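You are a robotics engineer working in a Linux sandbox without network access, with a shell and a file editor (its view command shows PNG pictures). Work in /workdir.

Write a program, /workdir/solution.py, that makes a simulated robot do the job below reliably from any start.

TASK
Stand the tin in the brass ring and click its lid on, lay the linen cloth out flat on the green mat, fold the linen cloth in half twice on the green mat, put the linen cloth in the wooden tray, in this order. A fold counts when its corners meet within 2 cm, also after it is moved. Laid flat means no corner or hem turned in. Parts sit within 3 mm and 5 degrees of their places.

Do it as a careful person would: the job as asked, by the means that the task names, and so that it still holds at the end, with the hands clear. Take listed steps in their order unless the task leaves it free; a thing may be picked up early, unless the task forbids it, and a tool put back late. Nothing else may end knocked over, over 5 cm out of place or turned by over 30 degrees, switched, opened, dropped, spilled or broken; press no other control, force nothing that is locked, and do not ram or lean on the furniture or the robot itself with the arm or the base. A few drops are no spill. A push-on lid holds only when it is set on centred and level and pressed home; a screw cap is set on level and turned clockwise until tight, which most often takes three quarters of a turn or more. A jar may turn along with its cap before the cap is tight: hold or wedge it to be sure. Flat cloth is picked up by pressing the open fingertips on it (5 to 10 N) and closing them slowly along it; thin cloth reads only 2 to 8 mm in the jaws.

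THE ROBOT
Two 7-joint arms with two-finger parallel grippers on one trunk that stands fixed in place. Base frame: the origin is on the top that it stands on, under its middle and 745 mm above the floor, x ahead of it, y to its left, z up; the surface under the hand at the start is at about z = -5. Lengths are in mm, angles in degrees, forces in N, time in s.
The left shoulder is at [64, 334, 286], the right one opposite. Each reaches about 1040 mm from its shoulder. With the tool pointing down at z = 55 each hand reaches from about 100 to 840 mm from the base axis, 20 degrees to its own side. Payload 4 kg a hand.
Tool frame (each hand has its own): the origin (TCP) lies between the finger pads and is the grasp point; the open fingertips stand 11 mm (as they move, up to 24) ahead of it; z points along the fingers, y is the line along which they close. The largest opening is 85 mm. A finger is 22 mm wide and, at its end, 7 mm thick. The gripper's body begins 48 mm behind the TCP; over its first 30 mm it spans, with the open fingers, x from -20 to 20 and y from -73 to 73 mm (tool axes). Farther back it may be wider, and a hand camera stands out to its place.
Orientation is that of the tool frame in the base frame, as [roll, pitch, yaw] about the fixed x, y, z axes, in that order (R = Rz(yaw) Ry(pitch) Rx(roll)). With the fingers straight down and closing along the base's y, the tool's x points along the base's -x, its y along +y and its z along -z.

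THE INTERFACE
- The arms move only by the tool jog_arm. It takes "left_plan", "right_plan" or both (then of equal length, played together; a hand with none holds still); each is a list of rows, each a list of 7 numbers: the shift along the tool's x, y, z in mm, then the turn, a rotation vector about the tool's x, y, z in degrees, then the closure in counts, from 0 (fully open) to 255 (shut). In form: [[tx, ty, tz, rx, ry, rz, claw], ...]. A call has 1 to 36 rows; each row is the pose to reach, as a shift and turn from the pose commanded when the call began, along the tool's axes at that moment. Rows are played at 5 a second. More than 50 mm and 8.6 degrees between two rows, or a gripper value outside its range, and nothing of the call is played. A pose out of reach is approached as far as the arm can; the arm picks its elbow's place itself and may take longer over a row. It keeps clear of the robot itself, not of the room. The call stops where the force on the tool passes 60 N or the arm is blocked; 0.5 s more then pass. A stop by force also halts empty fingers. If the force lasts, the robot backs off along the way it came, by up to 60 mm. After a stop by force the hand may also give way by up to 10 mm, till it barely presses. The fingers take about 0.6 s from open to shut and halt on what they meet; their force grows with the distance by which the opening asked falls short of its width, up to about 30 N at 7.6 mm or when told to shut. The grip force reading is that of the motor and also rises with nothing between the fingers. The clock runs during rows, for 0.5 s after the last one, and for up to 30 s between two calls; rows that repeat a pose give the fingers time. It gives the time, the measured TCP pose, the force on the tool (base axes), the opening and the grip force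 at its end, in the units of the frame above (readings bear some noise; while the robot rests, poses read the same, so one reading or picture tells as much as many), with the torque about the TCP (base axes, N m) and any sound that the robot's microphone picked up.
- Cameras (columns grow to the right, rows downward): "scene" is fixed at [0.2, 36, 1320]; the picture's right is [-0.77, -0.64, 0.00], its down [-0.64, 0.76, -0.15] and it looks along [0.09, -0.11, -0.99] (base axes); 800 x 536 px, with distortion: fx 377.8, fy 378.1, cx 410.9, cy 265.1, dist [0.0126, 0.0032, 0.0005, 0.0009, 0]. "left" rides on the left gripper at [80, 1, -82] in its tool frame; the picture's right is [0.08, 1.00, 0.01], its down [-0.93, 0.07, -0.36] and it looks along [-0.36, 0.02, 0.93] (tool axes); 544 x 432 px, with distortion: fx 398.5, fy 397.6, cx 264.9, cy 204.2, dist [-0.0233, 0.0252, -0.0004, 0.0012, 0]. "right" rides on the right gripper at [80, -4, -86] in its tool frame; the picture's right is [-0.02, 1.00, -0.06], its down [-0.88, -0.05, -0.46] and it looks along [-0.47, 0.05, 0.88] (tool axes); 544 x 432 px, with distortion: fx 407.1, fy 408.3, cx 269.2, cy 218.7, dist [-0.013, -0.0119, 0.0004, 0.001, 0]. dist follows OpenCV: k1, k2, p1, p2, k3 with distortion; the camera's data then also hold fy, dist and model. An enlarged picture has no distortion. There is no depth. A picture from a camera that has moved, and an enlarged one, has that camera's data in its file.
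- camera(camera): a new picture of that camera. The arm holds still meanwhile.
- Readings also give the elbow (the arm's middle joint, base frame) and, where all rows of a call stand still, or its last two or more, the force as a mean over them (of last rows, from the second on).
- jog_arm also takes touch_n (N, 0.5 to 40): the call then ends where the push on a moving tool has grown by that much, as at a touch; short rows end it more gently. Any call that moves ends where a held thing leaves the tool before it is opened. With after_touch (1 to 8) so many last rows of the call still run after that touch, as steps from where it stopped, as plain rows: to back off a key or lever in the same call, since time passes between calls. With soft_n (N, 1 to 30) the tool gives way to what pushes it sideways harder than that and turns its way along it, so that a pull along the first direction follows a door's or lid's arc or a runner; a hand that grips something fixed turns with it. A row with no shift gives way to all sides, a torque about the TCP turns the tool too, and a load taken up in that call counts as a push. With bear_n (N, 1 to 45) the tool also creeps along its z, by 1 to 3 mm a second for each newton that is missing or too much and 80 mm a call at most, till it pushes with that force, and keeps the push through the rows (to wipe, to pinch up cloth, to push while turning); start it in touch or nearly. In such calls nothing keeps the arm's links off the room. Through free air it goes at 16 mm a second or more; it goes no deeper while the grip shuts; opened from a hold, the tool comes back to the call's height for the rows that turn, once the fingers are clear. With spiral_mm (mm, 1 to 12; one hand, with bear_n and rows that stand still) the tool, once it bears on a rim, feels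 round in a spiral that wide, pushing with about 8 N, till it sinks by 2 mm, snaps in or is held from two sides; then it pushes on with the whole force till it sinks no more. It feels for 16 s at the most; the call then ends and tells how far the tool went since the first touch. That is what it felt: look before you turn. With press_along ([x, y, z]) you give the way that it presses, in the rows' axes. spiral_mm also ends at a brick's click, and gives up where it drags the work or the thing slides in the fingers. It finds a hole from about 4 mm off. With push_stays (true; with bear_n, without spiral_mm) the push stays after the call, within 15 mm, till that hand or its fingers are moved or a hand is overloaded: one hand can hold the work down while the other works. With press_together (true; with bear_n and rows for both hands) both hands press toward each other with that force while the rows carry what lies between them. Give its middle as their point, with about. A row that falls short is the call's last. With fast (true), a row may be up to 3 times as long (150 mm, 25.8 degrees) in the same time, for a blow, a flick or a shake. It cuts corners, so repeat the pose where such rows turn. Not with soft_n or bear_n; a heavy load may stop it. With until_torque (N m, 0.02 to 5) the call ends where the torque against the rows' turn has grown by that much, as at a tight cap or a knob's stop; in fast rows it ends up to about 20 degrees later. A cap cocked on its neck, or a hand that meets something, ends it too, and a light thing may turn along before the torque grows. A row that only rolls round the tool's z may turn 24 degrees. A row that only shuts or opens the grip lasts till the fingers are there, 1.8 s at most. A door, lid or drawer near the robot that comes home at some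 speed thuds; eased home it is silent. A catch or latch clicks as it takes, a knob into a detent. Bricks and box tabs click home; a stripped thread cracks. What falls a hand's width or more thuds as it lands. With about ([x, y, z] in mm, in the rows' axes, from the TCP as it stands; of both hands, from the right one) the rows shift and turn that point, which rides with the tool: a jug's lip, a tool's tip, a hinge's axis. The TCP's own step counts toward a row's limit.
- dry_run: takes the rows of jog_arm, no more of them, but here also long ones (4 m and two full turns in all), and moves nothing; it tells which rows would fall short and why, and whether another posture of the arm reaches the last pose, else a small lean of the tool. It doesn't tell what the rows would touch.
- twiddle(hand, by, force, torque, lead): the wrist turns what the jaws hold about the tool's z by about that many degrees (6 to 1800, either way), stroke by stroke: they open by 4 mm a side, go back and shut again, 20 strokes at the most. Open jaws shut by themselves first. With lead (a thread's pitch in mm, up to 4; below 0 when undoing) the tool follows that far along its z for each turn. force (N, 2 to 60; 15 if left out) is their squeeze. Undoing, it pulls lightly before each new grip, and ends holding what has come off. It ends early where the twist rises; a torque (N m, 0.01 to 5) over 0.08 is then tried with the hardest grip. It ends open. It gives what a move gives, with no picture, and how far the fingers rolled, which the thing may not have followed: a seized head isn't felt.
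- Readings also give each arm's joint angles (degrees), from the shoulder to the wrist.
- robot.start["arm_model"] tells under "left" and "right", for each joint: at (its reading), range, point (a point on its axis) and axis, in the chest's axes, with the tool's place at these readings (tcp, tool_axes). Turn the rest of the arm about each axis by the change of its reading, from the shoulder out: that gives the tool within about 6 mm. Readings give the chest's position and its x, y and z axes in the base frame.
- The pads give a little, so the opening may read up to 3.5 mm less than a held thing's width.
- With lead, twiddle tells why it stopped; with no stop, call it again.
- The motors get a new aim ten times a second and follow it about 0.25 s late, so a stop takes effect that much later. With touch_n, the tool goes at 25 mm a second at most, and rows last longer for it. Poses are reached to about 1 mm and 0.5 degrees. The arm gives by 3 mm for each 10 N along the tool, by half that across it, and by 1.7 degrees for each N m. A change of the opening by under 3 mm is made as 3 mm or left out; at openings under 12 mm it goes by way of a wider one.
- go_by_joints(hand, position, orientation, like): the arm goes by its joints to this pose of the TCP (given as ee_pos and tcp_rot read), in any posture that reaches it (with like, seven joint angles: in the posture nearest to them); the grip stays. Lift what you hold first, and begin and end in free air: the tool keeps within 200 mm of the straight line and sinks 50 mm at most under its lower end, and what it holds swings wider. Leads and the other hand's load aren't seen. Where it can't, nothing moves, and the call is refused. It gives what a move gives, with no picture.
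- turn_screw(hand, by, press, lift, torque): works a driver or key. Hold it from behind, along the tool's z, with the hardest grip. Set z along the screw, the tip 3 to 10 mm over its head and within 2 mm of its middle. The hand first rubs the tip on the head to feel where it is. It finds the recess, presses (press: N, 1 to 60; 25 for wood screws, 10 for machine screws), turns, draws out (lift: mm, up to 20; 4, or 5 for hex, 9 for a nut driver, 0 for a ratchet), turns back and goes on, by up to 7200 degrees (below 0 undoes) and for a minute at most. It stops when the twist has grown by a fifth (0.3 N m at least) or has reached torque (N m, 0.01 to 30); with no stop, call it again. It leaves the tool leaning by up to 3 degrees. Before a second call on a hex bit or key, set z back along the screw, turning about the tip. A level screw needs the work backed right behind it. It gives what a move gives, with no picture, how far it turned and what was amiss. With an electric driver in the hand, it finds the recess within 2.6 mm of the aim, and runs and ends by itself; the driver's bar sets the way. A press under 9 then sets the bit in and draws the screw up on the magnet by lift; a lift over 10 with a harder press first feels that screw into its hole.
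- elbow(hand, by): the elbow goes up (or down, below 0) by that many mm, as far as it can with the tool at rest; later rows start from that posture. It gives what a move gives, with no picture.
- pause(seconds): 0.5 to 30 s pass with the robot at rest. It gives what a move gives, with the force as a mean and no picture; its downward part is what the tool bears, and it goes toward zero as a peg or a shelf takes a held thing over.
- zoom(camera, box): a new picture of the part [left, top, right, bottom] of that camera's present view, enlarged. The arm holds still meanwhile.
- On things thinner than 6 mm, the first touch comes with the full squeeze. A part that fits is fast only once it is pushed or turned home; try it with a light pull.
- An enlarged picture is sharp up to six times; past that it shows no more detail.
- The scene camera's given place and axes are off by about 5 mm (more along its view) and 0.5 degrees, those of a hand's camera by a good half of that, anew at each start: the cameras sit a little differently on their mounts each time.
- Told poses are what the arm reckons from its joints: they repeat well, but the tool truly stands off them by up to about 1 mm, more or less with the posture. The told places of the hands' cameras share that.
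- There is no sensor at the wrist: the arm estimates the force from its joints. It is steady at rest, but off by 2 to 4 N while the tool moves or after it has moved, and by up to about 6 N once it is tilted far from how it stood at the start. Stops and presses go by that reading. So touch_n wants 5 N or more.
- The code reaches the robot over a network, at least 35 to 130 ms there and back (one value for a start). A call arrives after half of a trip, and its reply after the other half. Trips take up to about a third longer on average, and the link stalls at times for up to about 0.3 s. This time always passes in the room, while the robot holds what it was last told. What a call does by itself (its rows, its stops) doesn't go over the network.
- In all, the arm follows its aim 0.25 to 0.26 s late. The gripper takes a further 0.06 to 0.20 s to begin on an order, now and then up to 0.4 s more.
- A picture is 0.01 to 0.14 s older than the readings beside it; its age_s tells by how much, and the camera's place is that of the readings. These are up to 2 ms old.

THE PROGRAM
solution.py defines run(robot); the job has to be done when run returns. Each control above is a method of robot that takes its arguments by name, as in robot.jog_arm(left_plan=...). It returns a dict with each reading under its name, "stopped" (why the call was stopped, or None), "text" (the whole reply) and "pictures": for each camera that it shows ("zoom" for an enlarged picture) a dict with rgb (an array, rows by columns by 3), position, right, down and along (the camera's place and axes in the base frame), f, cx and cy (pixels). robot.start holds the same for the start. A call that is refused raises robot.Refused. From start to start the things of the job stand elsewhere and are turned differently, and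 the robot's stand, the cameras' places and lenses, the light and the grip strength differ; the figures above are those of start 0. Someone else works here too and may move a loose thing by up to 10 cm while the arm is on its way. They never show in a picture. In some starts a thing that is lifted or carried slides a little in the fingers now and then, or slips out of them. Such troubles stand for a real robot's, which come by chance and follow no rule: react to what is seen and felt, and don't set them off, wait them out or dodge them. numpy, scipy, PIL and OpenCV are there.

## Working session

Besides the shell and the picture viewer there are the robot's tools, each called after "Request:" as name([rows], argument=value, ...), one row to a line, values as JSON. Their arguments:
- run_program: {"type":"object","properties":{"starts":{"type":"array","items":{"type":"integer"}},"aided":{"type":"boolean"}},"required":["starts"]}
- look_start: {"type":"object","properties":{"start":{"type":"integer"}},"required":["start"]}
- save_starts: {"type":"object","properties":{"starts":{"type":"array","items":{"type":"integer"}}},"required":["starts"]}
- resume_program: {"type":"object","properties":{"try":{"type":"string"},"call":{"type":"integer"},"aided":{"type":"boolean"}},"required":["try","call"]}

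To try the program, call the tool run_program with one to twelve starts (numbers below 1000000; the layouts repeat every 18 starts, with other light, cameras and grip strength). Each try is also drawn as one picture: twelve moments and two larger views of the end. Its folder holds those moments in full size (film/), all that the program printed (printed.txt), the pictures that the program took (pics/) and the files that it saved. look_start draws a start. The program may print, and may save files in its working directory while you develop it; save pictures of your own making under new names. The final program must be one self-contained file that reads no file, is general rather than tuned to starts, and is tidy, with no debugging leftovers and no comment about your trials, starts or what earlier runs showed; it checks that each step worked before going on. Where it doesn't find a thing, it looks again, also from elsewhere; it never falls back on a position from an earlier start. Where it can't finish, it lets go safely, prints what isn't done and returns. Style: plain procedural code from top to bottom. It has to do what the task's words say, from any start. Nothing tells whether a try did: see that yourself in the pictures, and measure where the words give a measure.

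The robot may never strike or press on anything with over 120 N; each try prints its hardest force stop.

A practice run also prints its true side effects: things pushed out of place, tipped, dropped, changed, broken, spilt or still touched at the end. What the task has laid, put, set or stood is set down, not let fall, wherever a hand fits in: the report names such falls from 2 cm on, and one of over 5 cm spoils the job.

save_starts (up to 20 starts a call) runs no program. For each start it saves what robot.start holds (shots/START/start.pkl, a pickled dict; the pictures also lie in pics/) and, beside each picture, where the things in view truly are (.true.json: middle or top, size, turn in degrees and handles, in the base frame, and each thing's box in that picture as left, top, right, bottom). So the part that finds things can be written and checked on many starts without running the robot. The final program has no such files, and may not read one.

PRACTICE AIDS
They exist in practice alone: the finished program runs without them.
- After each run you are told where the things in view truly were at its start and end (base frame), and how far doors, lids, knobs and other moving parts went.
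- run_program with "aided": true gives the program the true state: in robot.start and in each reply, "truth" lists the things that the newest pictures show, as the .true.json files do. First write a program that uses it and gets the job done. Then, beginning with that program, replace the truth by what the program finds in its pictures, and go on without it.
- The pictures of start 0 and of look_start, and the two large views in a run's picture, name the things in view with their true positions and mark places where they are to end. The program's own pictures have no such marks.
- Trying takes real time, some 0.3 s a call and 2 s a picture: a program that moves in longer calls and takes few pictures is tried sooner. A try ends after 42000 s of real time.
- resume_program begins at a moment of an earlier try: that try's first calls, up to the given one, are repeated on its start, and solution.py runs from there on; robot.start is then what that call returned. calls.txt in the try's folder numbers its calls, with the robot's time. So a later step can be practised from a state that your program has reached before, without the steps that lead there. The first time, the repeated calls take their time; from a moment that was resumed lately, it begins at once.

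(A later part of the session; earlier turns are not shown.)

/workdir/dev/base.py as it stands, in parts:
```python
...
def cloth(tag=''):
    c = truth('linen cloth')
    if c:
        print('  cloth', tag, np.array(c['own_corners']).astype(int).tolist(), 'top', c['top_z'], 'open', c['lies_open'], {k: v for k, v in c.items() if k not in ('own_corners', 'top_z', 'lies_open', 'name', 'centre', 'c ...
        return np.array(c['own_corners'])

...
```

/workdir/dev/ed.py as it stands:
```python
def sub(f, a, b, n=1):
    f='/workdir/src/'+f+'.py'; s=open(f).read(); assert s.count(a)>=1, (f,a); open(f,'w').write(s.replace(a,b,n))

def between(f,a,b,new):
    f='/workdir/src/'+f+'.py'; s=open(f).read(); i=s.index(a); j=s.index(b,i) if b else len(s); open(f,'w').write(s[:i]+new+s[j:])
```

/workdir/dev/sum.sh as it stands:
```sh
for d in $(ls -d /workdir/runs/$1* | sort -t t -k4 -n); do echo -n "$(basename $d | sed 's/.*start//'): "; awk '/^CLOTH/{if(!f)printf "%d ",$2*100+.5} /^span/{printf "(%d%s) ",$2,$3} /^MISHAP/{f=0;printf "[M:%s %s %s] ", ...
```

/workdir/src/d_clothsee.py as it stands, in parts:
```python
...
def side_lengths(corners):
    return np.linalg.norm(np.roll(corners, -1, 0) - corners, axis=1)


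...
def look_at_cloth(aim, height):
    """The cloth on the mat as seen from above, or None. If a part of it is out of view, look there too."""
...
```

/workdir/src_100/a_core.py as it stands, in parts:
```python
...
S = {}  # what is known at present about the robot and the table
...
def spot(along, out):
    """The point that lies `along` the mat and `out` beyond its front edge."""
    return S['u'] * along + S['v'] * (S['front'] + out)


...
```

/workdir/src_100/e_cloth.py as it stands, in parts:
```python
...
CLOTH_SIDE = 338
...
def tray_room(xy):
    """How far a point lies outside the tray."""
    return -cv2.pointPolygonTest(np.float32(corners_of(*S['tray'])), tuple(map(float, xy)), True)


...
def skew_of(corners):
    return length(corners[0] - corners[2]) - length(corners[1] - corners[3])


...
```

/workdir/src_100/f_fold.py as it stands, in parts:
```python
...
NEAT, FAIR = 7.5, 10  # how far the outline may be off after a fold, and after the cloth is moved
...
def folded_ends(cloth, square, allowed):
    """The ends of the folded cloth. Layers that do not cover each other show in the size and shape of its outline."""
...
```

```bash
cd /workdir && cat src/c_tin.py
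```

```text
# ---------------------------------------------------------------- getting to know the table

def survey_mat():
    """Find the mat with the scene camera and feel for its height."""
    park('left')
    for aside in (0, 25, -25):
        picture = S['robot'].camera(camera='scene')['pictures']['scene']
        found = find_mat(picture, .6) or find_mat(picture, .8) or find_mat(picture, .4)
        if found:
            break
        jump('right', np.array([*FOOT['right'] + way(aside) * 460, 300, 180 + aside, 0, 0, 0]))
    else:
        raise GiveUp('the green mat was not found')
    angle, points = found
    S['v'] = way(wrap(angle + 90, 180))
    S['u'] = way(heading(S['v']) + 90)
    S['back'], S['front'] = np.percentile(points @ S['v'], [.3, 99.7])
    S['end'], S['far end'] = np.percentile(points @ S['u'], [.3, 99.7])
    bare = spot(S['end'] + 300, -200)
    q = tip_pose(bare, 0, middle_yaw('right', bare), 0)
    jump('right', changed(q, height=150))
    move('right', changed(q, rise=40), changed(q, rise=22), step=25)
    if not feel('right', changed(q, rise=-25)):
        raise GiveUp('the mat was not felt')
    S['z0'] = pose('right')[2] - tip_ahead(0)
    log('mat', heading(S['u']), S['front'], S['end'], S['z0'])


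def search(name, guesses):
    """Look for a round thing at the places given, and then all over the table's reachable part."""
    elsewhere = [spot(S['end'] + along, out) for along in (-50, 250, -250) for out in (-130, -380)]
    for xy in list(guesses) + elsewhere:
        found = find_round(name, look_at(xy, 420))
        if found is not None:
            return found[0]
    raise GiveUp('the %s was not found' % name)


def locate(name, guess):
    """The middle and the radius of a round thing, measured from close above it."""
    for _ in range(4):
        found = find_round(name, look_at(guess, 230))
        if found is not None and length(found[0] - guess) < 15:
            log('  at', name, *found); log_truth('wax tin', 'tin lid')
            return found
        guess = search(name, [guess]) if found is None else found[0]
    raise GiveUp('the %s could not be made out' % name)


def calibrate_camera():
    """Find how the right hand's camera sits on its bracket from views of the ring and the lid from several sides."""
    for _ in range(3):
        ring = search('ring', [])
        sights = []
        for height, turn, aside in ((520, 0, 80), (230, 0, 60), (230, -90, 0), (230, -180, 60), (420, -180, 80)):
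            shot = look_at(ring + S['u'] * aside, height, turn)
            sights += [(shot, k, found[0]) for k, name in enumerate(('ring', 'lid'))
                       if (found := find_round(name, shot)) is not None]
        z = S['z0'] + ROUND['ring'][0]
        start = [np.median([xy for _, k, xy in sights if k == n] or [ring], axis=0) for n in (0, 1)]
        sights = [(shot, k, xy) for shot, k, xy in sights if length(xy - start[k]) < 25]

        def misfit(x):
            places = x[6:].reshape(2, 3)
            off = [(project(with_mount_error(shot, x[:6]), places[k]) - project(shot, lifted(xy, z)))
                   * (shot['position'][2] - z) / shot['f'] / .5 for shot, k, xy in sights]
            return np.concatenate([*off, x[:3] / 3, x[3:6] / .3, (places[:, 2] - z) / 2])

        fit = least_squares(misfit, np.r_[np.zeros(6), lifted(start, z).ravel()], loss='soft_l1')
        fit = least_squares(misfit, fit.x, loss='cauchy', f_scale=2)
        log('calibration', len(sights), fit.x[:6].round(2).tolist(), fit.x[6:], fit.fun[:-8] / 2)
        if len(sights) >= 5 and np.percentile(np.abs(fit.fun), 90) < 4:
            S['mount error'] = fit.x[:6]
            break
    S['ring'] = ring


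def survey_tray(mark):
    """Measure the tray and its large bay, going by the round thing that marks the ring's place."""
    for height, turn in ((420, 0), (460, -30), (380, -90), (420, 30), (500, 0)):
        shot = look_at(S['ring'] + S['u'] * 105 + S['v'] * 15, height, turn)
        ring = find_round(mark, shot)
        tray = None if ring is None else find_tray(shot, ring[0])
        if tray is not None:
            middle, angle, size = tray
            small_bay = 2 * (size[0] / 2 - way(angle) @ (middle - ring[0])) - TRAY_WALL
            S['ring'], S['tray'] = ring[0], tray
            S['bay'] = middle + way(angle) * small_bay / 2, angle, size - [small_bay, 0] - 2 * TRAY_WALL
            log('bay', *S['bay'], truth('wooden tray', 'top'))
            return
        S['ring'] = search(mark, [S['ring']])
    raise GiveUp('the tray was not found')


def survey_edges():
    """Measure the mat's front edge and its end with the hand camera."""
    tray_end = (corners_of(*S['tray']) @ S['u']).max()
    edge, end = spot(tray_end + 200, 0), spot(S['end'], -450)
    edge, S['v'] = find_mat_edge(look_at(edge - S['v'] * 120, 480), edge, S['v'])
    S['u'] = way(heading(S['v']) + 90)
    end = find_mat_edge(look_at(end + S['v'] * 90, 480), end, -S['u'])[0]
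    S['front'], S['end'] = edge @ S['v'], end @ S['u']
    log('mat', heading(S['u']), S['front'], S['end'], S['z0'])


def feel_table_edge():
    """Feel with the left hand how far the table reaches beyond the mat."""
    q = hold_pose('left', spot(S['work'], 62), -12, heading(S['u']) + 90)
    jump('left', changed(q, height=135))
    move('left', q)
    felt = feel('left', changed(q, q[:2] - S['v'] * 70))
    edge = tip_place(pose('left')) @ S['v'] - 11
    move('left', q, changed(q, height=135))
    if not felt:
        raise GiveUp('the table\'s edge was not felt')
    log('NOTE edge %.0f' % (edge - S['front']))
    if edge < S['front'] + 5:
        S['front'] = edge - 11
    S['table edge'] = edge - S['front']


# ---------------------------------------------------------------- the tin and its lid

def tray_walls():
    """Points along the tray's walls and its divider."""
    points = []
    for box in (corners_of(*S['tray']), corners_of(*S['bay'])):
        points += [np.linspace(a, b, 60) for a, b in zip(box, np.roll(box, 1, 0))]
    return np.concatenate(points)


def plan_transfer(xy, radius, obstacles):
    """Poses to take a round thing and to hold it level over the ring, with room for the fingers at both."""
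    gap = 2 * radius + 16
    options = []
    for tilt in range(-24, 25, 2):
        for end_yaw in S['tray'][1] + 180 * np.arange(-2, 3):
            ends = [tip_pose(S['ring'], height, end_yaw, 2 * radius, way(end_yaw) * tilt) for height in (15, 130)]
            if not all(in_reach('right', q) and posture('right', q)[3] > 28 for q in ends):
                continue
            for turn in range(-90, 91, 10):
                yaw = end_yaw + turn
                if not all(in_reach('right', tip_pose(xy, height, yaw, gap, way(yaw) * tilt)) for height in (0, 130)):
                    continue
                off = np.abs((obstacles - xy) @ way(np.array([yaw, yaw + 90])).T) - [11, gap / 2 + 12]
                room = off.max(1).min()
                options.append((abs(tilt) + abs(turn) / 10 + 3 * max(6 - room, 0) + abs(end_yaw - 180) / 60,
                                yaw, end_yaw, tilt))
    if not options:
        raise GiveUp('the ring is out of reach')
    return (gap, *min(options)[1:])


def press(force, **options):
    q = pose('right')
    play({'right': [q] * 8}, bear_n=force, press_along=(tool_axes(q).T @ [0, 0, -1]).tolist(), **options)


def pick_round(name, xy, radius, plan, grip_height, floor):
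    """Grip a round thing so high above its foot; where `floor` is None, feel for what it stands on."""
    gap, yaw, _, tilt = plan
    down = tip_pose(xy, floor or 0, yaw, gap, way(yaw) * tilt)
    jump('right', changed(down, rise=115, opening=85))
    move('right', changed(down, rise=55, opening=85))
    still = find_round(name, snap())
    if still is None or length(still[0] - xy) > 12:
        log('moved', still)
        return False
    move('right', changed(down, rise=42), step=5)
    if floor is None:
        touch_down('right', down)
        floor = pose('right')[2] - down[2]
        if floor > TRAY_RIM + 2:
            return False
        height = max(min(floor, TRAY_FLOOR + 3) + grip_height, floor + 1.5)
    elif move('right', changed(down, rise=13), step=5, touch_n=12):
        return False
    else:
        height = floor + grip_height
    grip = tip_pose(xy, height, yaw, 2 * radius, way(yaw) * tilt)
    play({'right': [changed(grip, opening=w) for w in (gap, gap, 2 * radius + 6, 2 * radius, 2 * radius - 12)]})
    log_hand('gripped %.1f' % floor, 'right')
    return abs(opening('right') - 2 * radius) < 7


def seat_round(radius, plan, grip_height, seat):
    """Carry the held thing to the ring and set it down there. True if it went down to its seat."""
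    _, _, yaw, tilt = plan
    home = changed(tip_pose(S['ring'], seat + grip_height, yaw, 2 * radius, way(yaw) * tilt), opening=2 * radius - 12)
    over = changed(home, rise=max(TRAY_RIM + 8 - seat, 16))
    up, width = changed('right', rise=over[2] - pose('right')[2]), opening('right')
    if move('right', up, step=10) or move('right', over, changed(home, rise=16), step=5, touch_n=15):
        return False
    touch_down('right', home)
    log_hand('touched %.1f' % (pose('right')[2] - home[2]), 'right')
    if 4 < pose('right')[2] - home[2] < 16 and opening('right') > width - 3:
        press(8, spiral_mm=7)
        log_hand('seated %.1f' % (pose('right')[2] - home[2]), 'right')
        S['ring'] = S['ring'] + (pose('right') - home)[:2]
    return pose('right')[2] - home[2] < 4 and opening('right') > width - 3


def take_to_ring(name, xy, radius, obstacles, grip_height, seat):
    """Take a round thing to its seat in the ring. One that is there already is lifted and seated anew."""
    inside = length(xy - S['ring']) < 20
    obstacles = np.vstack([obstacles, *S['snags'], *([] if inside else circle(S['ring'], radius + 4, 0)[:, :2])])
    plan = plan_transfer(xy, radius, obstacles[np.linalg.norm(obstacles - xy, axis=1) > radius])
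    log('take', name, *plan)
    picked = pick_round(name, xy, radius, plan, grip_height, seat if inside else None)
    if not picked:
        S['snags'].append(xy + way(plan[1] + 90) * (radius + 12))
    seated = picked and seat_round(radius, plan, grip_height, seat)
    if S['claw']['right'] > claw(plan[0]) + 1:
        play({'right': [changed('right', opening=w) for w in (2 * radius + 4, plan[0], plan[0])]})
    return seated


def stand_tin_in_ring():
    xy, radius = locate('tin', search('tin', [S['tray'][0]]))
    for attempt in range(8):
        if length(xy - S['ring']) > 60:
            if attempt:
                survey_tray('ring')
            S['ring'] = locate('ring', S['ring'])[0]
        lid = search('lid', [S['tray'][0]])
        obstacles = np.vstack([tray_walls(), lid + way(np.arange(0, 360, 10)) * (radius + 2)])
        seated = take_to_ring('tin', xy, radius, obstacles, 15, TRAY_FLOOR)
        xy = locate('tin', S['ring'] if seated else xy)[0]
        if seated and length(xy - S['ring']) < 7:
            return
    raise GiveUp('the tin would not go into the ring')


def locate_lid(guess):
    """The lid as (name, middle, radius); the name tells whether it lies on the tin."""
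    xy = search('lid', [guess])
    name = 'lid on the tin' if length(xy - S['ring']) < 20 else 'lid'
    return (name, *locate(name, xy))


def press_lid_home(xy, radius, seat):
    """Press on the lid's middle with the shut fingertips, harder and harder. True once it clicks."""
    _, _, yaw, tilt = plan_transfer(xy, radius, tray_walls())
    top = tip_pose(xy, seat + 11, yaw, 0, way(yaw) * tilt)
    jump('right', changed(top, rise=80))
    move('right', changed(top, rise=18))
    touch_down('right', top)
    for force in (15, 30, 45):
        press(force)
        log_hand('pressed %.1f' % (pose('right')[2] - top[2]), 'right')
        if 'snap' in S['heard']:
            return True
    return False


def click_lid_on():
    S['heard'] = ''
    name, xy, radius = locate_lid(S['tray'][0])
    seat = TRAY_FLOOR + .79 * radius
    for attempt in range(8):
        if attempt and length(xy - S['ring']) > 60 and length(locate('tin', S['ring'])[0] - S['ring']) > 7:
            survey_tray('tin')
        seated = take_to_ring(name, xy, radius, tray_walls(), 1.5, seat)
        name, xy, _ = locate_lid(S['ring'])
        if seated and name == 'lid on the tin' and press_lid_home(xy, radius, seat):
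            return
    raise GiveUp('the lid would not click on')
```

```bash
cd /workdir && sh dev/sum.sh 100; grep -E "^CLOTH|seen|^span|^pair|^pull b|^smooth|MISHAP|^shake|FOLD|unreach|^square|WORK" runs/100_start224/log.txt | cut -c1-200 | head -150
```

```text
222: tin lid  30 F 31 (365g) 50 (264g) 76 (294O) 78 PB 95 s95 s95 s96 q97 FOLD1 {[-0 -3] w4 b1 G13} FOLD2 {[4 9 2 3] w7 b5 G19} [M:folded cloth's meet] 27 (171g) 65 (302O) 72 (308O) 61 PB 96 s96 s! s96 s96 s96 s97 s97 q100 q99 (314I) 100 s100 s! q100 (304I) 98 s98 s98 FOLD1 {[-1 2] w4 b2 G11} FOLD2 {[5 -1 -1 7] w2 b4 G13} {stripes [19.2 49.1 77.8] [7 8 6]} {stands 2.23 G13} {[-0 3] w2 b3 G13} TRAY {[-2 -1 1 4] w2 b3 G13} {stripes [17.4 47.9 77.5] [8 6 4]} {stands 2.51 G13} t=1641 rt=2465
223: tin lid  27 F 27 (188g) 58 (226g) 57 (282g) 63 (254g) 60 (294g) 80 (301O) 78 PB 99 s99 FOLD1 {[-2 -2] w3 b3 G7} FOLD2 {[-3 -2 -0 3] w2 b4 G11} {stripes [24.7 53 82] [3 5 1]} {stands 2.08 G11} {[-0 -1] w1 b3 G13} TRAY {[-3 -2 -2 -3] w3 b2 G7} {stripes [24.9 53 81.6] [3 4 0]} {stands 0.48 G7} t=854 rt=1507
224: tin spiral lid  31 F 39 (314g) 38 (265g) 69 (292O) 73 PB 90 s! s! s89 s! s90 s89 s90 s90 q90 (296I) 92 s! s! s92 s92 s! s91 s91 s91 (263g) 88 s! s91 s90 s92 s91 s! s93 (298O) 80 PB 94 s95 s93 PB 94 s! s94 s! s93 s! q95 FOLD1 {[-3 0] w6 b4 G18} [M:folded cloth's meet] 49 PI 48 REF OOR (290g) 64 [M:fingers got cloth] 63 (310g) 57 (278g) 61 (298g) 89 s! s91 s! s91 s91 s90 s92 s! q93 (305O) 74 PB 93 s93 s93 s94 s94 s93 s93 s! s! q94 (309I) 95 s94 s96 s95 q95 s95 s! s! q97 (303I) 96 s97 s97 s96 s98 s96 q96 q97 FOLD1 {[-5 2] w6 b6 G16} [M:folded cloth's meet] 49 PI 48 OOR (273g) 61 (307g) 60 (299g) 45 (256g) 29 (281g) 31 SH 40 (283g) 42 (233g) 28 (261g) 23 (203g) 22 SH 24 (232g) 35 (273g) 39 (303g) << RuntimeError('dev time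 limit')>> <<RuntimeError: dev time limit>> t=3614 rt=5400
225: tin lid  26 F 36 (364g) 41 (268g) 71 (305O) 77 PB 94 s93 s95 s! s95 s93 s93 s94 s94 q95 q96 (307I) 97 s97 s96 s97 FOLD1 {[-1 2] w5 b5 G17} FOLD2 {[2 2 3 8] w2 b5 G17} [M:folded cloth's meet] 25 (157g) 33 (266g) 38 (308g) 72 (305O) 75 PI 61 (314I) 62 (297I) 60 (309O) 73 SH 40 (291g) 70 (308O) 70 (310I) 82 (308O) 78 PB 94 s94 s93 s94 s! s94 s94 (310I) 92 s94 s94 s94 s! s93 (311I) 98 s97 q98 FOLD1 {[2 3] w4 b8 G9} [M:folded cloth's meet] 50 PI 49 (291g) 44 (311g) 85 s89 s97 s97 s98 s98 q99 s! q97 (309O) 81 PB 100 s98 s! s98 s98 (311I) 100 s100 s100 FOLD1 {[-3 -7] w2 b3 G26} FOLD2 {[6 -3 -2 3] w5 b4 G16} {stripes [35.9 65.3 95.2] [0 1 1]} {stands 2.14 G16} {[-2 6] w2 b3 G24} TRAY {[2 -1 -3 -1] w6 b5 G15} {stripes [35 63.9 93.9] [5 3 2]} {stands 2.85 G15} t=3220 rt=4916
226: tin lid  23 F 38 OOR (205g) 55 (232g) 60 (255g) 72 (270g) 72 (255g) 67 (260g) 74 (236g) 68 SH [M:fingers got cloth] 69 (239g) 70 [M:fingers got cloth] 69 (257g) 67 SLIP [M:move with stopped] 27 SH 24 (253g) 65 (232g) 79 (309O) 79 PB 99 s99 s! s! s! s! s! s! (306O) 82 PB 100 s99 s! s! s! s! s! FOLD1 {[-3 -0] w6 b6 G16} [M:folded cloth's meet] 50 PI 49 OOR (263g) 28 (300g) 31 (312g) 50 (308I) 68 (299O) 77 PB 96 s! s95 s! s! s! s! (306O) 79 PB 97 s! s! s! s! s97 s! q97 (299I) 96 s! s! s! s! s! s! (260g) 93 s! s! s! s94 s94 s! s! q96 s! (261g) 79 [M:fingers got cloth] 78 [M:fingers got cloth] 72 SLIP [M:move with stopped] 41 (362g) 50 (341g) 56 (245g) 57 (346g) 39 (233g) 74 SH 34 (361g) 48 [M:fingers got cloth] 48 (354g) 42 (222g) 35 (202g) 34 SH 34 (314g) 39 (293g) 54 << RuntimeError('dev time limit')>> <<RuntimeError: dev time limit>> t=3051 rt=5401
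227: tin lid  31 F 34 [M:fingers got cloth] 34 (227g) 40 SLIP [M:move with stopped] 31 (346g) 55 (290O) 81 (300I) 93 s93 s93 s90 s91 s91 s! q93 (308O) 76 PB 94 s93 s94 s94 s! s! q92 (307I) 93 s93 s94 s! q93 s95 (305O) 81 PB 98 s! s98 s98 (309O) 80 PB 100 s! s100 s100 (303I) 94 s! s94 s95 s95 s95 s95 s95 q98 (304O) 79 PB 98 s99 s99 s98 PB 99 (308I) 98 s98 q100 FOLD1 {[1 1] w1 b3 G7} FOLD2 {[1 -1 -1 -0] w2 b4 G13} {stripes [31.5 60.7 89.8] [7 6 6]} {stands 1.7 G13} {[-2 2] w2 b2 G13} TRAY {[-2 -4 -7 -3] w2 b6 G11} {stripes [30.9 59.8 89.4] [6 4 3]} {stands 0.78 G11} t=2355 rt=3343
228: tin lid  28 F 44 (251g) 38 (297g) 51 REF (296O) 71 PI 60 (309O) 64 PI 88 PI 88 s! s89 s! s! s90 s! q93 q94 q94 (301I) 96 s96 s97 s! s! s97 q99 q98 FOLD1 {[-2 -1] w2 b3 G15} FOLD2 {[3 3 -0 4] w2 b5 G28} {stripes [30.7 60.3 90] [5 6 5]} {stands 9.78 G28} {[-0 6] w2 b4 G32} TRAY {[-0 -1 -5 -4] w4 b5 G22} {stripes [31.7 60.9 90.4] [3 3 2]} {stands 10.36 G22} t=1218 rt=1857
229: tin lid  26 F 31 (377g) 37 (216g) 29 [M:fingers got cloth] 28 (264g) 36 (296g) 47 (371g) 33 (261g) 56 (230g) 64 SLIP [M:cloth was hand] 41 (258g) 74 (294O) 77 PB 96 s95 s96 s96 s97 s! q97 FOLD1 {[-5 -2] w3 b4 G15} FOLD2 {[-4 -2 2 3] w2 b5 G14} {stripes [23.3 52 80.6] [1 1 4]} {stands 3.15 G14} {[2 -2] w2 b4 G19} TRAY {[-1 -2 -1 -4] w4 b4 G15} {stripes [24.9 54.1 82.9] [0 0 1]} {stands 1.52 G15} t=1328 rt=2432
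230: tin lid  27 F 29 (238g) 58 (234g) 85 s92 s! s! s! s94 s96 s96 PI 67 (300O) 60 PI 87 PI 69 (312O) 79 PB 99 s! s97 s! s98 q100 FOLD1 {[-2 1] w3 b3 G9} FOLD2 {[0 -3 3 1] w4 b6 G14} {stripes [26 52.1 82.4] [0 0 0]} {stands 1.68 G14} {[2 3] w1 b4 G18} TRAY {[1 -1 -4 -4] w3 b4 G14} {stripes [25.8 54 84.1] [0 0 0]} {stands -0.28 G14} t=1050 rt=1596
231: tin lid  28 F 42 [M:fingers got cloth] 48 (283g) 44 (218g) 37 (264g) 30 (381g) 46 SH 37 (321g) 53 (297O) 72 (297I) 90 s91 s91 s91 s93 s94 s94 s93 s92 q95 q95 FOLD1 {[-0 4] w6 b6 G11} [M:folded cloth's meet] 49 PI 48 (290I) 52 (288I) 57 (294I) 58 (282O) 80 PB 85 s88 s89 s91 s92 s88 s90 s89 q89 q89 PB 90 q89 (306I) 96 s96 s96 s97 s97 s97 s96 s97 (296I) 95 s95 s94 s95 FOLD1 {[-4 4] w6 b3 G7} [M:folded cloth's meet] 48 PI 48 (284I) 56 (300I) 58 (280g) 91 s93 s93 s95 s95 s! s95 FOLD1 {[-4 2] w4 b4 G14} FOLD2 {[15 -4 6 12] w3 b6 G23} [M:folded cloth's meet] 26 (156g) 89 (314g) 84 (302O) 75 PB 93 (300I) 95 s96 s97 s95 s93 q98 q98 FOLD1 {[0 2] w6 b4 G18} [M:folded cloth's meet] 50 PI 49 (311I) 98 s98 FOLD1 {[-3 -2] w5 b4 G13} FOLD2 {[1 4 6 1] w7 b7 G17} [M:folded cloth's meet] 26 (153g) 81 (338g) 64 (302O) 71 << RuntimeError('dev time limit')>> <<RuntimeError: dev time limit>> t=3756 rt=5402
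232: tin lid  25 F 39 SLIP [M:move with stopped] 26 (218g) 34 (192g) 39 (281g) 71 (302O) 78 PB 91 s90 s90 PB 91 s90 s! s! s92 s! q93 q93 q93 FOLD1 {[-15 -8] w10 b1 G21} [M:folded cloth's meet] 45 PI 45 (293g) 34 (307g) 67 (307I) 94 s94 PB 95 s95 s! s! q95 q96 FOLD1 {[-7 0] w4 b4 G19} FOLD2 {[3 -1 5 5] w4 b5 G17} {stripes [32.1 59.8 88.7] [2 2 4]} {stands 6.06 G17} {[5 4] w4 b5 G17} OOR OOR TRAY {[-6 1 3 3] w7 b4 G13} {stripes [27.1 56.6 86.1] [2 3 3]} {stands 4.63 G13} t=1440 rt=2150
233: tin lid  29 F 36 (151g) 46 (262g) 52 (226g) 64 (235g) 78 (318O) 80 PB 99 FOLD1 {[-2 -2] w5 b7 G10} [M:folded cloth's meet] 50 PI 49 (305I) 100 s100 FOLD1 {[-2 -0] w3 b2 G7} FOLD2 {[-0 -3 -0 4] w2 b3 G12} {stripes [26 52.4 81.5] [3 0 0]} {stands 0.21 G12} {[0 -1] w2 b2 G15} TRAY {[-3 -1 -7 -1] w2 b6 G10} {stripes [24.5 53.1 82.5] [0 0 0]} {stands 1.87 G10} t=940 rt=1650
WORK -334.25
CLOTH 0.31 top 81 [[-322, -371, 1], [-246, -301, 8], [-285, -502, 1], [-406, -511, 1]]
CLOTH 0.39 top 51 [[50, -46, 41], [-186, -191, 24], [33, -144, 4], [115, -279, 29]]
   seen [184.0, 328.0, 1.0, 313.0] skew 8 -15 wavy 53.2 blunt 29.6 hidden 10 [[106, -37], [151, -282], [-197, -201], [-159, -152]]
pair 1.26 0.73 [123, -282] [-167, -165] 0.49 0.0 -21.95 0.0 0.0
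span 314.39 g
CLOTH 0.38 top 52 [[-2, -145, 27], [-187, -312, 40], [23, -153, 10], [184, -331, 14]]
   seen [68.0, 398.0, 1.0, 385.0] skew -13 -13 wavy 78.1 blunt 37.4 hidden 0 [[160, -176], [217, -348], [-197, -327], [-174, -261]]
pair 0.86 0.31 [203, -329] [-5, -146] 0.02 0.07 -41.31 0.0 0.0
span 265.99 g
CLOTH 0.69 top 34 [[-145, -334, 29], [-153, -67, 1], [148, -77, 14], [136, -278, 32]]
   seen [217.0, 311.0, 286.0, 307.0] skew 13 14 wavy 10.5 blunt 10.4 hidden 0 [[156, -79], [160, -310], [-140, -358], [-155, -73]]
pair 3.66 3.15 [150, -78] [-155, -65] 0.51 0.62 -2.53 0.0 0.0
span 292.77 O
CLOTH 0.73 top 17 [[-143, -226, 1], [-160, 33, -61], [154, 17, -62], [157, -215, 1]]
   seen [219.0, 316.0, 222.0, 315.0] skew -21 -15 wavy 8.8 blunt 10.7 hidden 319 [[158, -4], [172, -239], [-145, -231], [-151, -4]]
pull back [157, -216] [-130, -211] -122.64
CLOTH 0.9 top 12 [[-155, -346, 3], [-172, -31, 1], [146, -34, 8], [148, -335, 1]]
   seen [317.0, 315.0, 319.0, 322.0] skew -33 -23 wavy 8.2 blunt 8.0 hidden 0 [[148, -30], [163, -357], [-154, -349], [-175, -27]]
smooth [163, -357] [148, -30]
NOTE unreachable
smooth [163, -357] [-154, -349]
NOTE unreachable
smooth [-175, -27] [-154, -349]
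CLOTH 0.89 top 13 [[-160, -338, 3], [-183, -20, 1], [139, -29, 4], [140, -320, 1]]
   seen [307.0, 311.0, 323.0, 324.0] skew -36 -23 wavy 9.5 blunt 8.5 hidden 0 [[139, -23], [153, -342], [-159, -343], [-186, -10]]
smooth [139, -23] [153, -342]
NOTE unreachable
smooth [-186, -10] [139, -23]
CLOTH 0.9 top 13 [[-163, -339, 3], [-192, -25, 1], [136, -26, 5], [137, -317, 1]]
   seen [307.0, 312.0, 319.0, 328.0] skew -35 -22 wavy 9.0 blunt 8.6 hidden 66 [[137, -20], [152, -339], [-161, -342], [-194, -15]]
smooth [-161, -342] [152, -339]
CLOTH 0.89 top 13 [[-175, -331, 3], [-191, -21, 1], [134, -28, 7], [136, -318, 1]]
   seen [308.0, 323.0, 315.0, 326.0] skew -34 -19 wavy 8.4 blunt 8.6 hidden 68 [[135, -22], [151, -341], [-173, -338], [-191, -12]]
smooth [-173, -338] [-191, -12]
CLOTH 0.9 top 13 [[-165, -346, 2], [-193, -23, 1], [126, -26, 6], [137, -317, 1]]
   seen [310.0, 313.0, 328.0, 319.0] skew -32 -20 wavy 8.1 blunt 7.6 hidden 76 [[129, -23], [152, -339], [-168, -349], [-194, -17]]
smooth [129, -23] [-194, -17]
CLOTH 0.9 top 14 [[-169, -334, 2], [-192, -23, 1], [139, -25, 7], [136, -318, 1]]
   seen [309.0, 316.0, 315.0, 330.0] skew -30 -17 wavy 9.5 blunt 7.1 hidden 60 [[139, -21], [148, -341], [-167, -339], [-192, -15]]
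square -17.49
CLOTH 0.9 top 14 [[-172, -337, 4], [-187, -19, 1], [143, -19, 7], [136, -318, 1]]
   seen [316.0, 318.0, 321.0, 331.0] skew -17 -5 wavy 10.1 blunt 6.3 hidden 25 [[144, -16], [147, -341], [-170, -340], [-187, -13]]
pair 4.13 3.62 [157, -313] [-171, -341] 0.0 0.68 4.92 0.0 0.0
span 296.94 I
CLOTH 0.92 top 11 [[-167, -349, 3], [-177, -30, 1], [148, -31, 7], [146, -336, 1]]
   seen [324.0, 322.0, 327.0, 328.0] skew -20 -8 wavy 7.0 blunt 7.1 hidden 0 [[150, -28], [163, -354], [-164, -355], [-177, -24]]
smooth [163, -354] [-164, -355]
NOTE unreachable
smooth [163, -354] [150, -28]
NOTE unreachable
smooth [-177, -24] [-164, -355]
CLOTH 0.92 top 11 [[-167, -346, 6], [-180, -27, 1], [149, -29, 7], [139, -335, 1]]
   seen [323.0, 314.0, 328.0, 330.0] skew -20 -7 wavy 7.2 blunt 6.1 hidden 0 [[151, -27], [156, -352], [-164, -351], [-180, -19]]
smooth [-164, -351] [156, -352]
CLOTH 0.92 top 12 [[-198, -342, 3], [-190, -21, 1], [135, -45, 7], [113, -344, 1]]
   seen [315.0, 321.0, 327.0, 327.0] skew -19 -8 wavy 7.3 blunt 8.4 hidden 229 [[137, -44], [127, -366], [-200, -345], [-187, -15]]
smooth [137, -44] [127, -366]
NOTE unreachable
smooth [-187, -15] [137, -44]
CLOTH 0.91 top 12 [[-197, -342, 3], [-190, -33, 1], [131, -42, 7], [108, -342, 1]]
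   seen [318.0, 313.0, 323.0, 319.0] skew -13 0 wavy 8.0 blunt 7.0 hidden 222 [[133, -40], [121, -362], [-200, -345], [-187, -15]]
smooth [133, -40] [-187, -15]
CLOTH 0.91 top 12 [[-198, -339, 3], [-189, -33, 1], [132, -41, 8], [108, -342, 1]]
   seen [317.0, 316.0, 320.0, 321.0] skew -13 1 wavy 8.3 blunt 8.4 hidden 224 [[134, -38], [121, -364], [-200, -342], [-187, -15]]
smooth [-200, -342] [-187, -15]
CLOTH 0.91 top 12 [[-197, -346, 1], [-192, -33, 4], [127, -40, 7], [109, -343, 1]]
   seen [319.0, 314.0, 326.0, 318.0] skew -15 -1 wavy 7.5 blunt 8.0 hidden 223 [[130, -39], [123, -363], [-199, -346], [-187, -16]]
pair 3.36 2.2 [128, -38] [130, -341] 0.47 0.0 90.4 60.0 0.0
span 263.19 g
CLOTH 0.88 top 21 [[-152, -36, 1], [154, -27, 3], [170, -330, 11], [-130, -330, 1]]
   seen [308.0, 319.0, 304.0, 321.0] skew 27 5 wavy 10.9 blunt 14.7 hidden 0 [[173, -21], [166, -334], [-155, -353], [-154, -32]]
smooth [-155, -353] [-154, -32]
NOTE unreachable
smooth [-155, -353] [166, -334]
CLOTH 0.91 top 16 [[-154, -31, 1], [152, -28, 3], [170, -336, 11], [-137, -339, 1]]
   seen [310.0, 331.0, 313.0, 322.0] skew 27 3 wavy 10.2 blunt 14.3 hidden 0 [[170, -23], [169, -335], [-163, -358], [-155, -29]]
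smooth [170, -23] [169, -335]
CLOTH 0.9 top 13 [[-158, -33, 1], [154, -9, 2], [170, -335, 10], [-134, -337, 1]]
   seen [325.0, 326.0, 311.0, 321.0] skew 26 5 wavy 8.3 blunt 13.3 hidden 24 [[165, -10], [169, -335], [-158, -356], [-159, -31]]
smooth [165, -10] [-159, -31]
CLOTH 0.92 top 13 [[-156, -30, 1], [170, -15, 3], [171, -336, 11], [-132, -334, 1]]
   seen [321.0, 326.0, 309.0, 335.0] skew 31 10 wavy 9.9 blunt 12.7 hidden 0 [[178, -9], [167, -336], [-156, -353], [-158, -27]]
smooth [-158, -27] [-156, -353]
CLOTH 0.91 top 13 [[-152, -20, 1], [171, -15, 2], [165, -335, 10], [-134, -331, 1]]
   seen [320.0, 324.0, 315.0, 330.0] skew 29 10 wavy 9.4 blunt 11.9 hidden 0 [[179, -10], [164, -333], [-158, -348], [-155, -17]]
smooth [164, -333] [179, -10]
NOTE unreachable
smooth [164, -333] [-158, -348]
CLOTH 0.93 top 11 [[-149, -32, 1], [170, -6, 3], [181, -332, 11], [-132, -331, 1]]
   seen [324.0, 330.0, 311.0, 332.0] skew 29 14 wavy 7.3 blunt 10.4 hidden 74 [[178, -2], [185, -330], [-150, -352], [-149, -27]]
pair 3.45 2.65 [-154, -31] [-129, -352] 0.36 0.0 94.52 0.0 0.0
span 298.92 O
CLOTH 0.8 top 12 [[156, 9, -56], [164, -247, 1], [-161, -243, 4], [-146, 17, -42]]
   seen [240.0, 329.0, 237.0, 328.0] skew -17 -9 wavy 5.5 blunt 7.5 hidden 333 [[160, -4], [171, -253], [-163, -242], [-165, -4]]
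pull back [151, -235] [-148, -229] -104.25
CLOTH 0.94 top 17 [[158, -27, 1], [165, -348, 2], [-164, -346, 4], [-160, -29, 1]]
   seen [326.0, 335.0, 329.0, 320.0] skew -22 -8 wavy 8.0 blunt 7.6 hidden 0 [[159, -23], [171, -354], [-164, -346], [-167, -14]]
smooth [-167, -14] [159, -23]
CLOTH 0.95 top 12 [[157, -27, 1], [165, -347, 2], [-164, -346, 4], [-175, -28, 1]]
   seen [324.0, 332.0, 322.0, 335.0] skew -26 -14 wavy 6.2 blunt 5.7 hidden 0 [[158, -23], [169, -352], [-162, -346], [-177, -18]]
smooth [-177, -18] [-162, -346]
CLOTH 0.93 top 12 [[156, -22, 1], [155, -342, 2], [-163, -341, 6], [-175, -14, 1]]
   seen [324.0, 321.0, 330.0, 334.0] skew -25 -14 wavy 7.1 blunt 7.5 hidden 120 [[158, -17], [160, -346], [-165, -338], [-177, -3]]
pull back [144, -329] [-150, -327] -12.25
CLOTH 0.94 top 11 [[154, -26, 1], [160, -351, 2], [-163, -351, 5], [-171, -22, 1]]
   seen [330.0, 326.0, 332.0, 328.0] skew -24 -13 wavy 6.7 blunt 6.1 hidden 0 [[156, -22], [165, -354], [-166, -347], [-173, -12]]
smooth [165, -354] [-166, -347]
NOTE unreachable
smooth [-166, -347] [165, -354]
CLOTH 0.94 top 10 [[154, -40, 1], [143, -355, 2], [-184, -335, 5], [-171, -13, 1]]
   seen [321.0, 332.0, 324.0, 329.0] skew -24 -16 wavy 6.6 blunt 6.5 hidden 20 [[155, -35], [147, -362], [-190, -334], [-171, -1]]
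smooth [147, -362] [155, -35]
NOTE unreachable
smooth [-190, -334] [-171, -1]
CLOTH 0.93 top 10 [[153, -40, 1], [143, -355, 2], [-180, -344, 4], [-173, -14, 1]]
   seen [320.0, 328.0, 332.0, 331.0] skew -25 -11 wavy 6.9 blunt 7.7 hidden 2 [[155, -36], [147, -361], [-186, -339], [-174, -2]]
smooth [155, -36] [147, -361]
NOTE unreachable
square -11.27
CLOTH 0.95 top 10 [[155, -35, 1], [143, -356, 2], [-183, -345, 4], [-177, -17, 1]]
   seen [326.0, 332.0, 330.0, 335.0] skew -17 -5 wavy 6.0 blunt 6.1 hidden 0 [[156, -32], [146, -361], [-188, -340], [-176, -7]]
FOLD1
CLOTH 0.49 top 19 [[51, 22, 1], [55, 33, 4], [72, -293, 6], [58, -305, 9]]
   seen [301.0, 150.0, 309.0, 162.0] skew -3 1 wavy 5.8 blunt 4.0 hidden 168 [[59, -4], [69, -302], [-94, -311], [-107, -4]]
MISHAP the folded cloth's corners do not meet
CLOTH 0.49 top 19 [[51, 22, 1], [55, 33, 4], [72, -293, 6], [58, -305, 9]]
   seen [300.0, 149.0, 307.0, 162.0] skew -4 1 wavy 6.6 blunt 4.3 hidden 167 [[58, -4], [69, -301], [-94, -310], [-108, -4]]
CLOTH 0.48 top 19 [[53, -84, 1], [57, -74, 3], [75, -389, 6], [61, -402, 9]]
   seen [326.0, 153.0, 333.0, 159.0] skew 19 12 wavy 10.2 blunt 4.3 hidden 102 [[61, -71], [73, -386], [-92, -413], [-108, -81]]
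pair 1.25 0.19 [78, -390] [-103, -82] 0.07 0.86 -59.56 -60.0 0.0
span 290.44 g
CLOTH 0.64 top 53 [[-203, -177, 53], [-111, -208, 4], [180, -300, 14], [72, -75, 17]]
   seen [281.0, 359.0, 165.0, 277.0] skew -44 -51 wavy 15.3 blunt 12.0 hidden 96 [[69, -65], [183, -340], [-191, -333], [-193, -160]]
pair 0.63 -0.01 [72, -74] [-178, -329] 0.1 0.08 45.6 0.0 0.0
MISHAP the fingers got no cloth
CLOTH 0.63 top 58 [[-196, -178, 58], [-120, -196, 9], [173, -294, 15], [67, -69, 18]]
   seen [278.0, 356.0, 169.0, 273.0] skew -28 -40 wavy 15.5 blunt 10.5 hidden 103 [[67, -60], [173, -328], [-195, -329], [-191, -154]]
pair 0.72 0.1 [170, -328] [-180, -329] 0.7 0.26 0.1 0.0 0.0
span 310.11 g
CLOTH 0.57 top 38 [[-194, -196, 37], [-84, -226, 4], [200, -317, 38], [91, -116, 18]]
   seen [244.0, 374.0, 135.0, 294.0] skew -63 -81 wavy 18.9 blunt 16.0 hidden 63 [[86, -109], [187, -344], [-177, -342], [-197, -190]]
pair -0.57 -1.11 [92, -115] [-172, -325] 0.16 0.0 38.53 0.0 0.0
span 278.14 g
CLOTH 0.61 top 30 [[-118, -198, 12], [-190, -157, 1], [97, -52, 3], [178, -274, 24]]
   seen [264.0, 344.0, 171.0, 304.0] skew -36 -33 wavy 14.8 blunt 5.6 hidden 37 [[98, -55], [183, -307], [-154, -329], [-195, -152]]
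pair 1.24 0.09 [93, -49] [188, -277] 0.36 0.0 112.57 0.0 -90.0
span 298.67 g
CLOTH 0.89 top 14 [[-137, -26, 1], [168, -64, 1], [160, -358, 1], [-157, -347, 1]]
   seen [298.0, 325.0, 329.0, 312.0] skew -18 -16 wavy 6.3 blunt 8.5 hidden 0 [[173, -57], [166, -363], [-164, -350], [-145, -17]]
```

```bash
cd /workdir/dev && cat > e41.py <<'EOF'
from ed import sub, between
sub('f_fold', "(cloth['edge'] @ outward).max() > 11 + S['leeway']", "(cloth['edge'] @ outward).max() > 8 + S['leeway']")
sub('f_fold', "NEAT, FAIR = 7.5, 10  # how far the outline may be off after a fold, and after the cloth is moved",
    "NEAT, FAIR = 7.5, 10.5  # how far the outline may be off after the second fold, and at other times")
sub('f_fold', "rear, front = folded_ends(cloth, False, NEAT)", "rear, front = folded_ends(cloth, False, FAIR)")
sub('e_cloth', """    slack = CLOTH_SIDE - side_lengths(tips).min()
    return max(wavy / 9, blunt.max() / 6.5, slack / 13, abs(skew_of(tips)) / 9, cloth['hidden'].sum() / 15)
""", """    slack = CLOTH_SIDE - side_lengths(tips).min()
    hidden = sum(tray_room(xy) > 12 for xy in cloth['edge'][cloth['hidden']])
    return max(wavy / 9, blunt.max() / 6.5, slack / 13, abs(skew_of(tips)) / 9, hidden / 15)
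""")
sub('e_cloth', "    for _ in range(160):\n        try:\n            cloth = look_at_cloth(spot(S['work'], -200), 570)",
    "    while S['reply']['clock'] < PATIENCE:\n        try:\n            cloth = look_at_cloth(spot(S['work'], -200), 570)")
sub('e_cloth', "CLOTH_SIDE = 338\n", "CLOTH_SIDE = 338\nPATIENCE = 12000  # the time in seconds after which the cloth is not spread again\n")
sub('e_cloth', "            if area > widest + 4000:\n", "            if not .55 * widest < area < widest + 4000:\n")
sub('e_cloth', "len(tried) < (12 if widest > 104000 else 4)", "len(tried) < (12 if widest > 104000 else 7 if by_hem else 4)")
EOF
python3 e41.py; grep -n "fetch\|TRUE linen" ../runs/100_start232/log.txt | head; cat ../runs/100_start232/printed.txt | head -20; ls ../runs/100_start232 | head -20; ls ../runs | tail -30
```

```text
86:fetch [460.0, -582.4] [435.1, -664.5]
87:    TRUE linen cloth {'centre': [443.0, -681.0, 11.0], 'top_z': 69.0, 'own_corners': [[457.0, -765.0, -7.0], [475.0, -554.0, -9.0], [439.0, -618.0, -9.0], [463.0, -734.0, -9.0]], 'lies_open': 0.25}
calls.txt
film
film.png
log.txt
pics
printed.txt
snap01.pkl
snap02.pkl
snap03.pkl
snap04.pkl
snap05.pkl
snap06.pkl
snap07.pkl
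snap08.pkl
snap09.pkl
snap10.pkl
snap11.pkl
snap12.pkl
snap13.pkl
snap14.pkl
090_start212
090_start213
090_start214
090_start215
090_start216
090_start217
090_start218
090_start219
090_start221
091_start217
092_start217
093_start217
094_start217
095_start217
096_start217
097_start217
098_start217
099_start217
100_start222
100_start223
100_start224
100_start225
100_start226
100_start227
100_start228
100_start229
100_start230
100_start231
100_start232
100_start233
```

View /workdir/runs/100_start232/film.png

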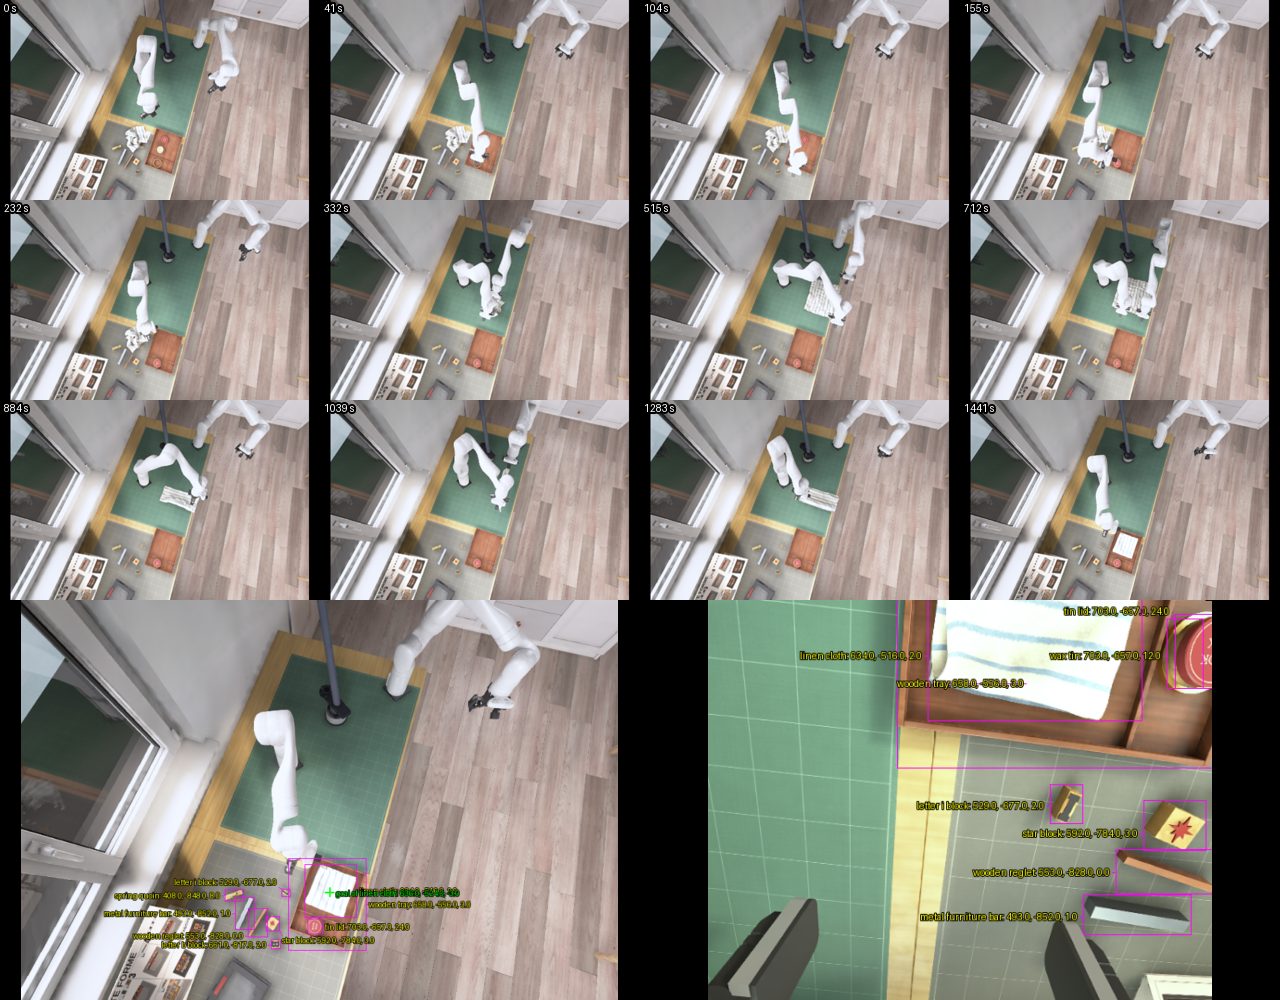

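```bash
cd /workdir && grep -h "^fetch" runs/0[6789]0*/log.txt runs/100*/log.txt | sort | awk 'NR%3==0' | head -30; sed -n 86,110p runs/100_start232/log.txt | cut -c1-250; cat dev/t54.py
```

```text
fetch [302.8, -527.7] [217.9, -601.4]
fetch [334.9, -304.3] [235.7, -357.4]
fetch [379.1, -497.5] [329.3, -588.8]
fetch [423.0, -549.9] [401.7, -648.6]
fetch [438.3, -329.8] [421.0, -448.1]
fetch [451.4, -379.3] [428.7, -480.5]
fetch [471.6, -543.2] [427.5, -643.4]
fetch [528.0, -314.8] [515.7, -324.3]
fetch [615.8, -422.6] [545.9, -545.3]
fetch [460.0, -582.4] [435.1, -664.5]
    TRUE linen cloth {'centre': [443.0, -681.0, 11.0], 'top_z': 69.0, 'own_corners': [[457.0, -765.0, -7.0], [475.0, -554.0, -9.0], [439.0, -618.0, -9.0], [463.0, -734.0, -9.0]], 'lies_open': 0.25}
down r t 224.8 rt 182 call 99 [460.9, -582.6, 13.7, 253.1, 0.2, 0.1, 129.0] F [1.3, 0.6, 2.2] w 42.1 0.2 J [-33, 45, -1, 101, 0, 34, 105]
pinch r t 232.2 rt 204 call 100 [461.3, -583.0, 15.9, 253.1, 0.0, 0.1, 255.0] F [1.0, 0.6, 3.2] w 3.7 3.1 J [-33, 45, 0, 101, 0, 35, 105]
  snap 25 cloth call 107 t 250.8
CLOTH 0.39 top 61 [[74, -300, 1], [-184, -166, 54], [76, -130, 1], [140, -133, 8]]
   seen [180.0, 307.0, 3.0, 337.0] skew 127 30 wavy 30.6 blunt 32.8 hidden 0 [[157, -99], [76, -308], [-225, -178], [-93, -106]]
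pair 1.7 1.08 [100, -102] [-196, -161] 0.02 0.0 11.22 0.0 0.0
down l t 268.1 rt 280 call 114 [330.8, -88.9, 17.2, 114.0, -0.1, -0.0, 129.0] F [-1.8, -1.0, 1.4] w 42.3 0.1 J [56, 47, -2, 95, 2, 38, 8]
down r t 268.1 rt 280 call 114 [431.5, -306.4, 14.3, 114.1, 0.2, -0.1, 129.0] F [1.6, -0.5, 0.8] w 42.3 0.4 J [4, 38, 1, 121, -2, 21, -68]
pinch l t 276.1 rt 328 call 115 [331.3, -89.8, 18.0, 113.8, 0.1, -0.3, 255.0] F [-1.6, -0.1, 4.9] w 7.1 10.1 J [56, 46, -2, 96, 2, 38, 8]
pinch r t 276.1 rt 328 call 115 [433.2, -306.4, 16.1, 114.2, 0.4, -0.1, 255.0] F [2.4, -0.4, 6.5] w 3.7 2.3 J [4, 38, 1, 121, -2, 21, -67]
   ! 277.4 {'stopped': 'stopped in row 4 (right hand): the held thing left the tool; the commanded pose is now the measured one'}
MISHAP a move with the cloth was stopped
put down l t 277.4 rt 335 call 116 [332.2, -90.4, 52.3, 114.4, -0.1, 0.0, 255.0] F [-1.8, -0.2, 0.5] w 2.8 23.1 J [56, 43, -2, 94, 2, 43, 7]
put down r t 277.4 rt 335 call 116 [429.0, -304.2, 50.3, 113.7, -0.1, 0.2, 255.0] F [1.6, -1.0, -1.5] w 0.0 18.8 J [5, 33, 2, 120, -2, 27, -68]
  snap 26 cloth call 128 t 306.7
CLOTH 0.26 top 55 [[40, -199, 27], [-40, -76, 8], [-124, -103, 6], [-95, -156, 55]]
   seen [93.0, 241.0, 160.0, 200.0] skew -41 -32 wavy 20.7 blunt 15.3 hidden 0 [[-2, -105], [50, -210], [-208, -235], [-197, -68]]
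pair 1.37 0.87 [43, -199] [-196, -224] 0.93 0.01 5.95 0.0 0.0
down l t 324.6 rt 455 call 135 [339.8, -183.5, 15.1, 119.2, 0.0, 0.0, 129.0] F [-1.7, -0.4, 1.5] w 41.6 0.4 J [61, 55, -1, 75, 1, 50, -2]
down r t 324.6 rt 455 call 135 [433.5, -349.1, 15.7, 119.6, 0.0, 0.0, 129.0] F [1.1, -0.4, 1.8] w 42.3 0.1 J [-2, 38, 1, 121, -2, 21, -55]
pinch l t 332.3 rt 493 call 136 [340.5, -185.2, 19.6, 119.4, 0.1, -0.4, 255.0] F [-1.9, 0.2, 7.8] w 7.6 21.4 J [61, 55, -1, 75, 1, 50, -2]
pinch r t 332.3 rt 493 call 136 [433.8, -348.8, 17.0, 119.5, 0.4, -0.0, 255.0] F [2.1, -0.4, 5.0] w 6.9 6.3 J [-2, 38, 1, 121, -2, 21, -55]
pulls [-1.9, -1.8, -2.7, -2.3, -2.2, -0.3, 4.0]
import os; os.environ['QUIET']='1'
from lib import *
seen={}
for r in sorted(glob.glob('/workdir/runs/0[789]*_start*'),reverse=True):
    st=int(r.split('start')[1])
    fs=sorted(glob.glob(r+'/snap3[0-9].pkl'))
    if st%18 in seen or not fs: continue
    d=pickle.load(open(fs[-1],'rb'))
    if 'table edge' in d['S']: seen[st%18]=d['S']
pickle.dump(seen,open('/workdir/dev/layouts.pkl','wb'))
for k in sorted(seen):
    S.update(seen[k]); S['side']=338; span=312; turns=(0,180)
    half, along = S['side'] / 2, S['work'] - 84 + 55 * toward_right_foot(S['work'] - 35)
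    less = np.interp(edge_tilt('right', along, OVERHANG, 0), [20, 26], [8, 6])
    rest = spot(along, S['table edge'] + OVERHANG - less - half)
    across = heading(S['u']) - 90 - np.degrees(less / half)
    out=[]
    for dv in (-35,-25,0,25):
        def ok(d):
            P=pair(rest+way(across+90)*d+S['v']*dv,across,span,half-15,turns)
            return usable('right',P['right']), usable('left',P['left'])
        out.append([next((d-5 for d in range(0,400,5) if not ok(d)[i]),400) for i in (0,1)])
    print(k,'rest',uv(rest),'trunk',uv([0,0]),'lfoot',uv(FOOT['left']),out)
```

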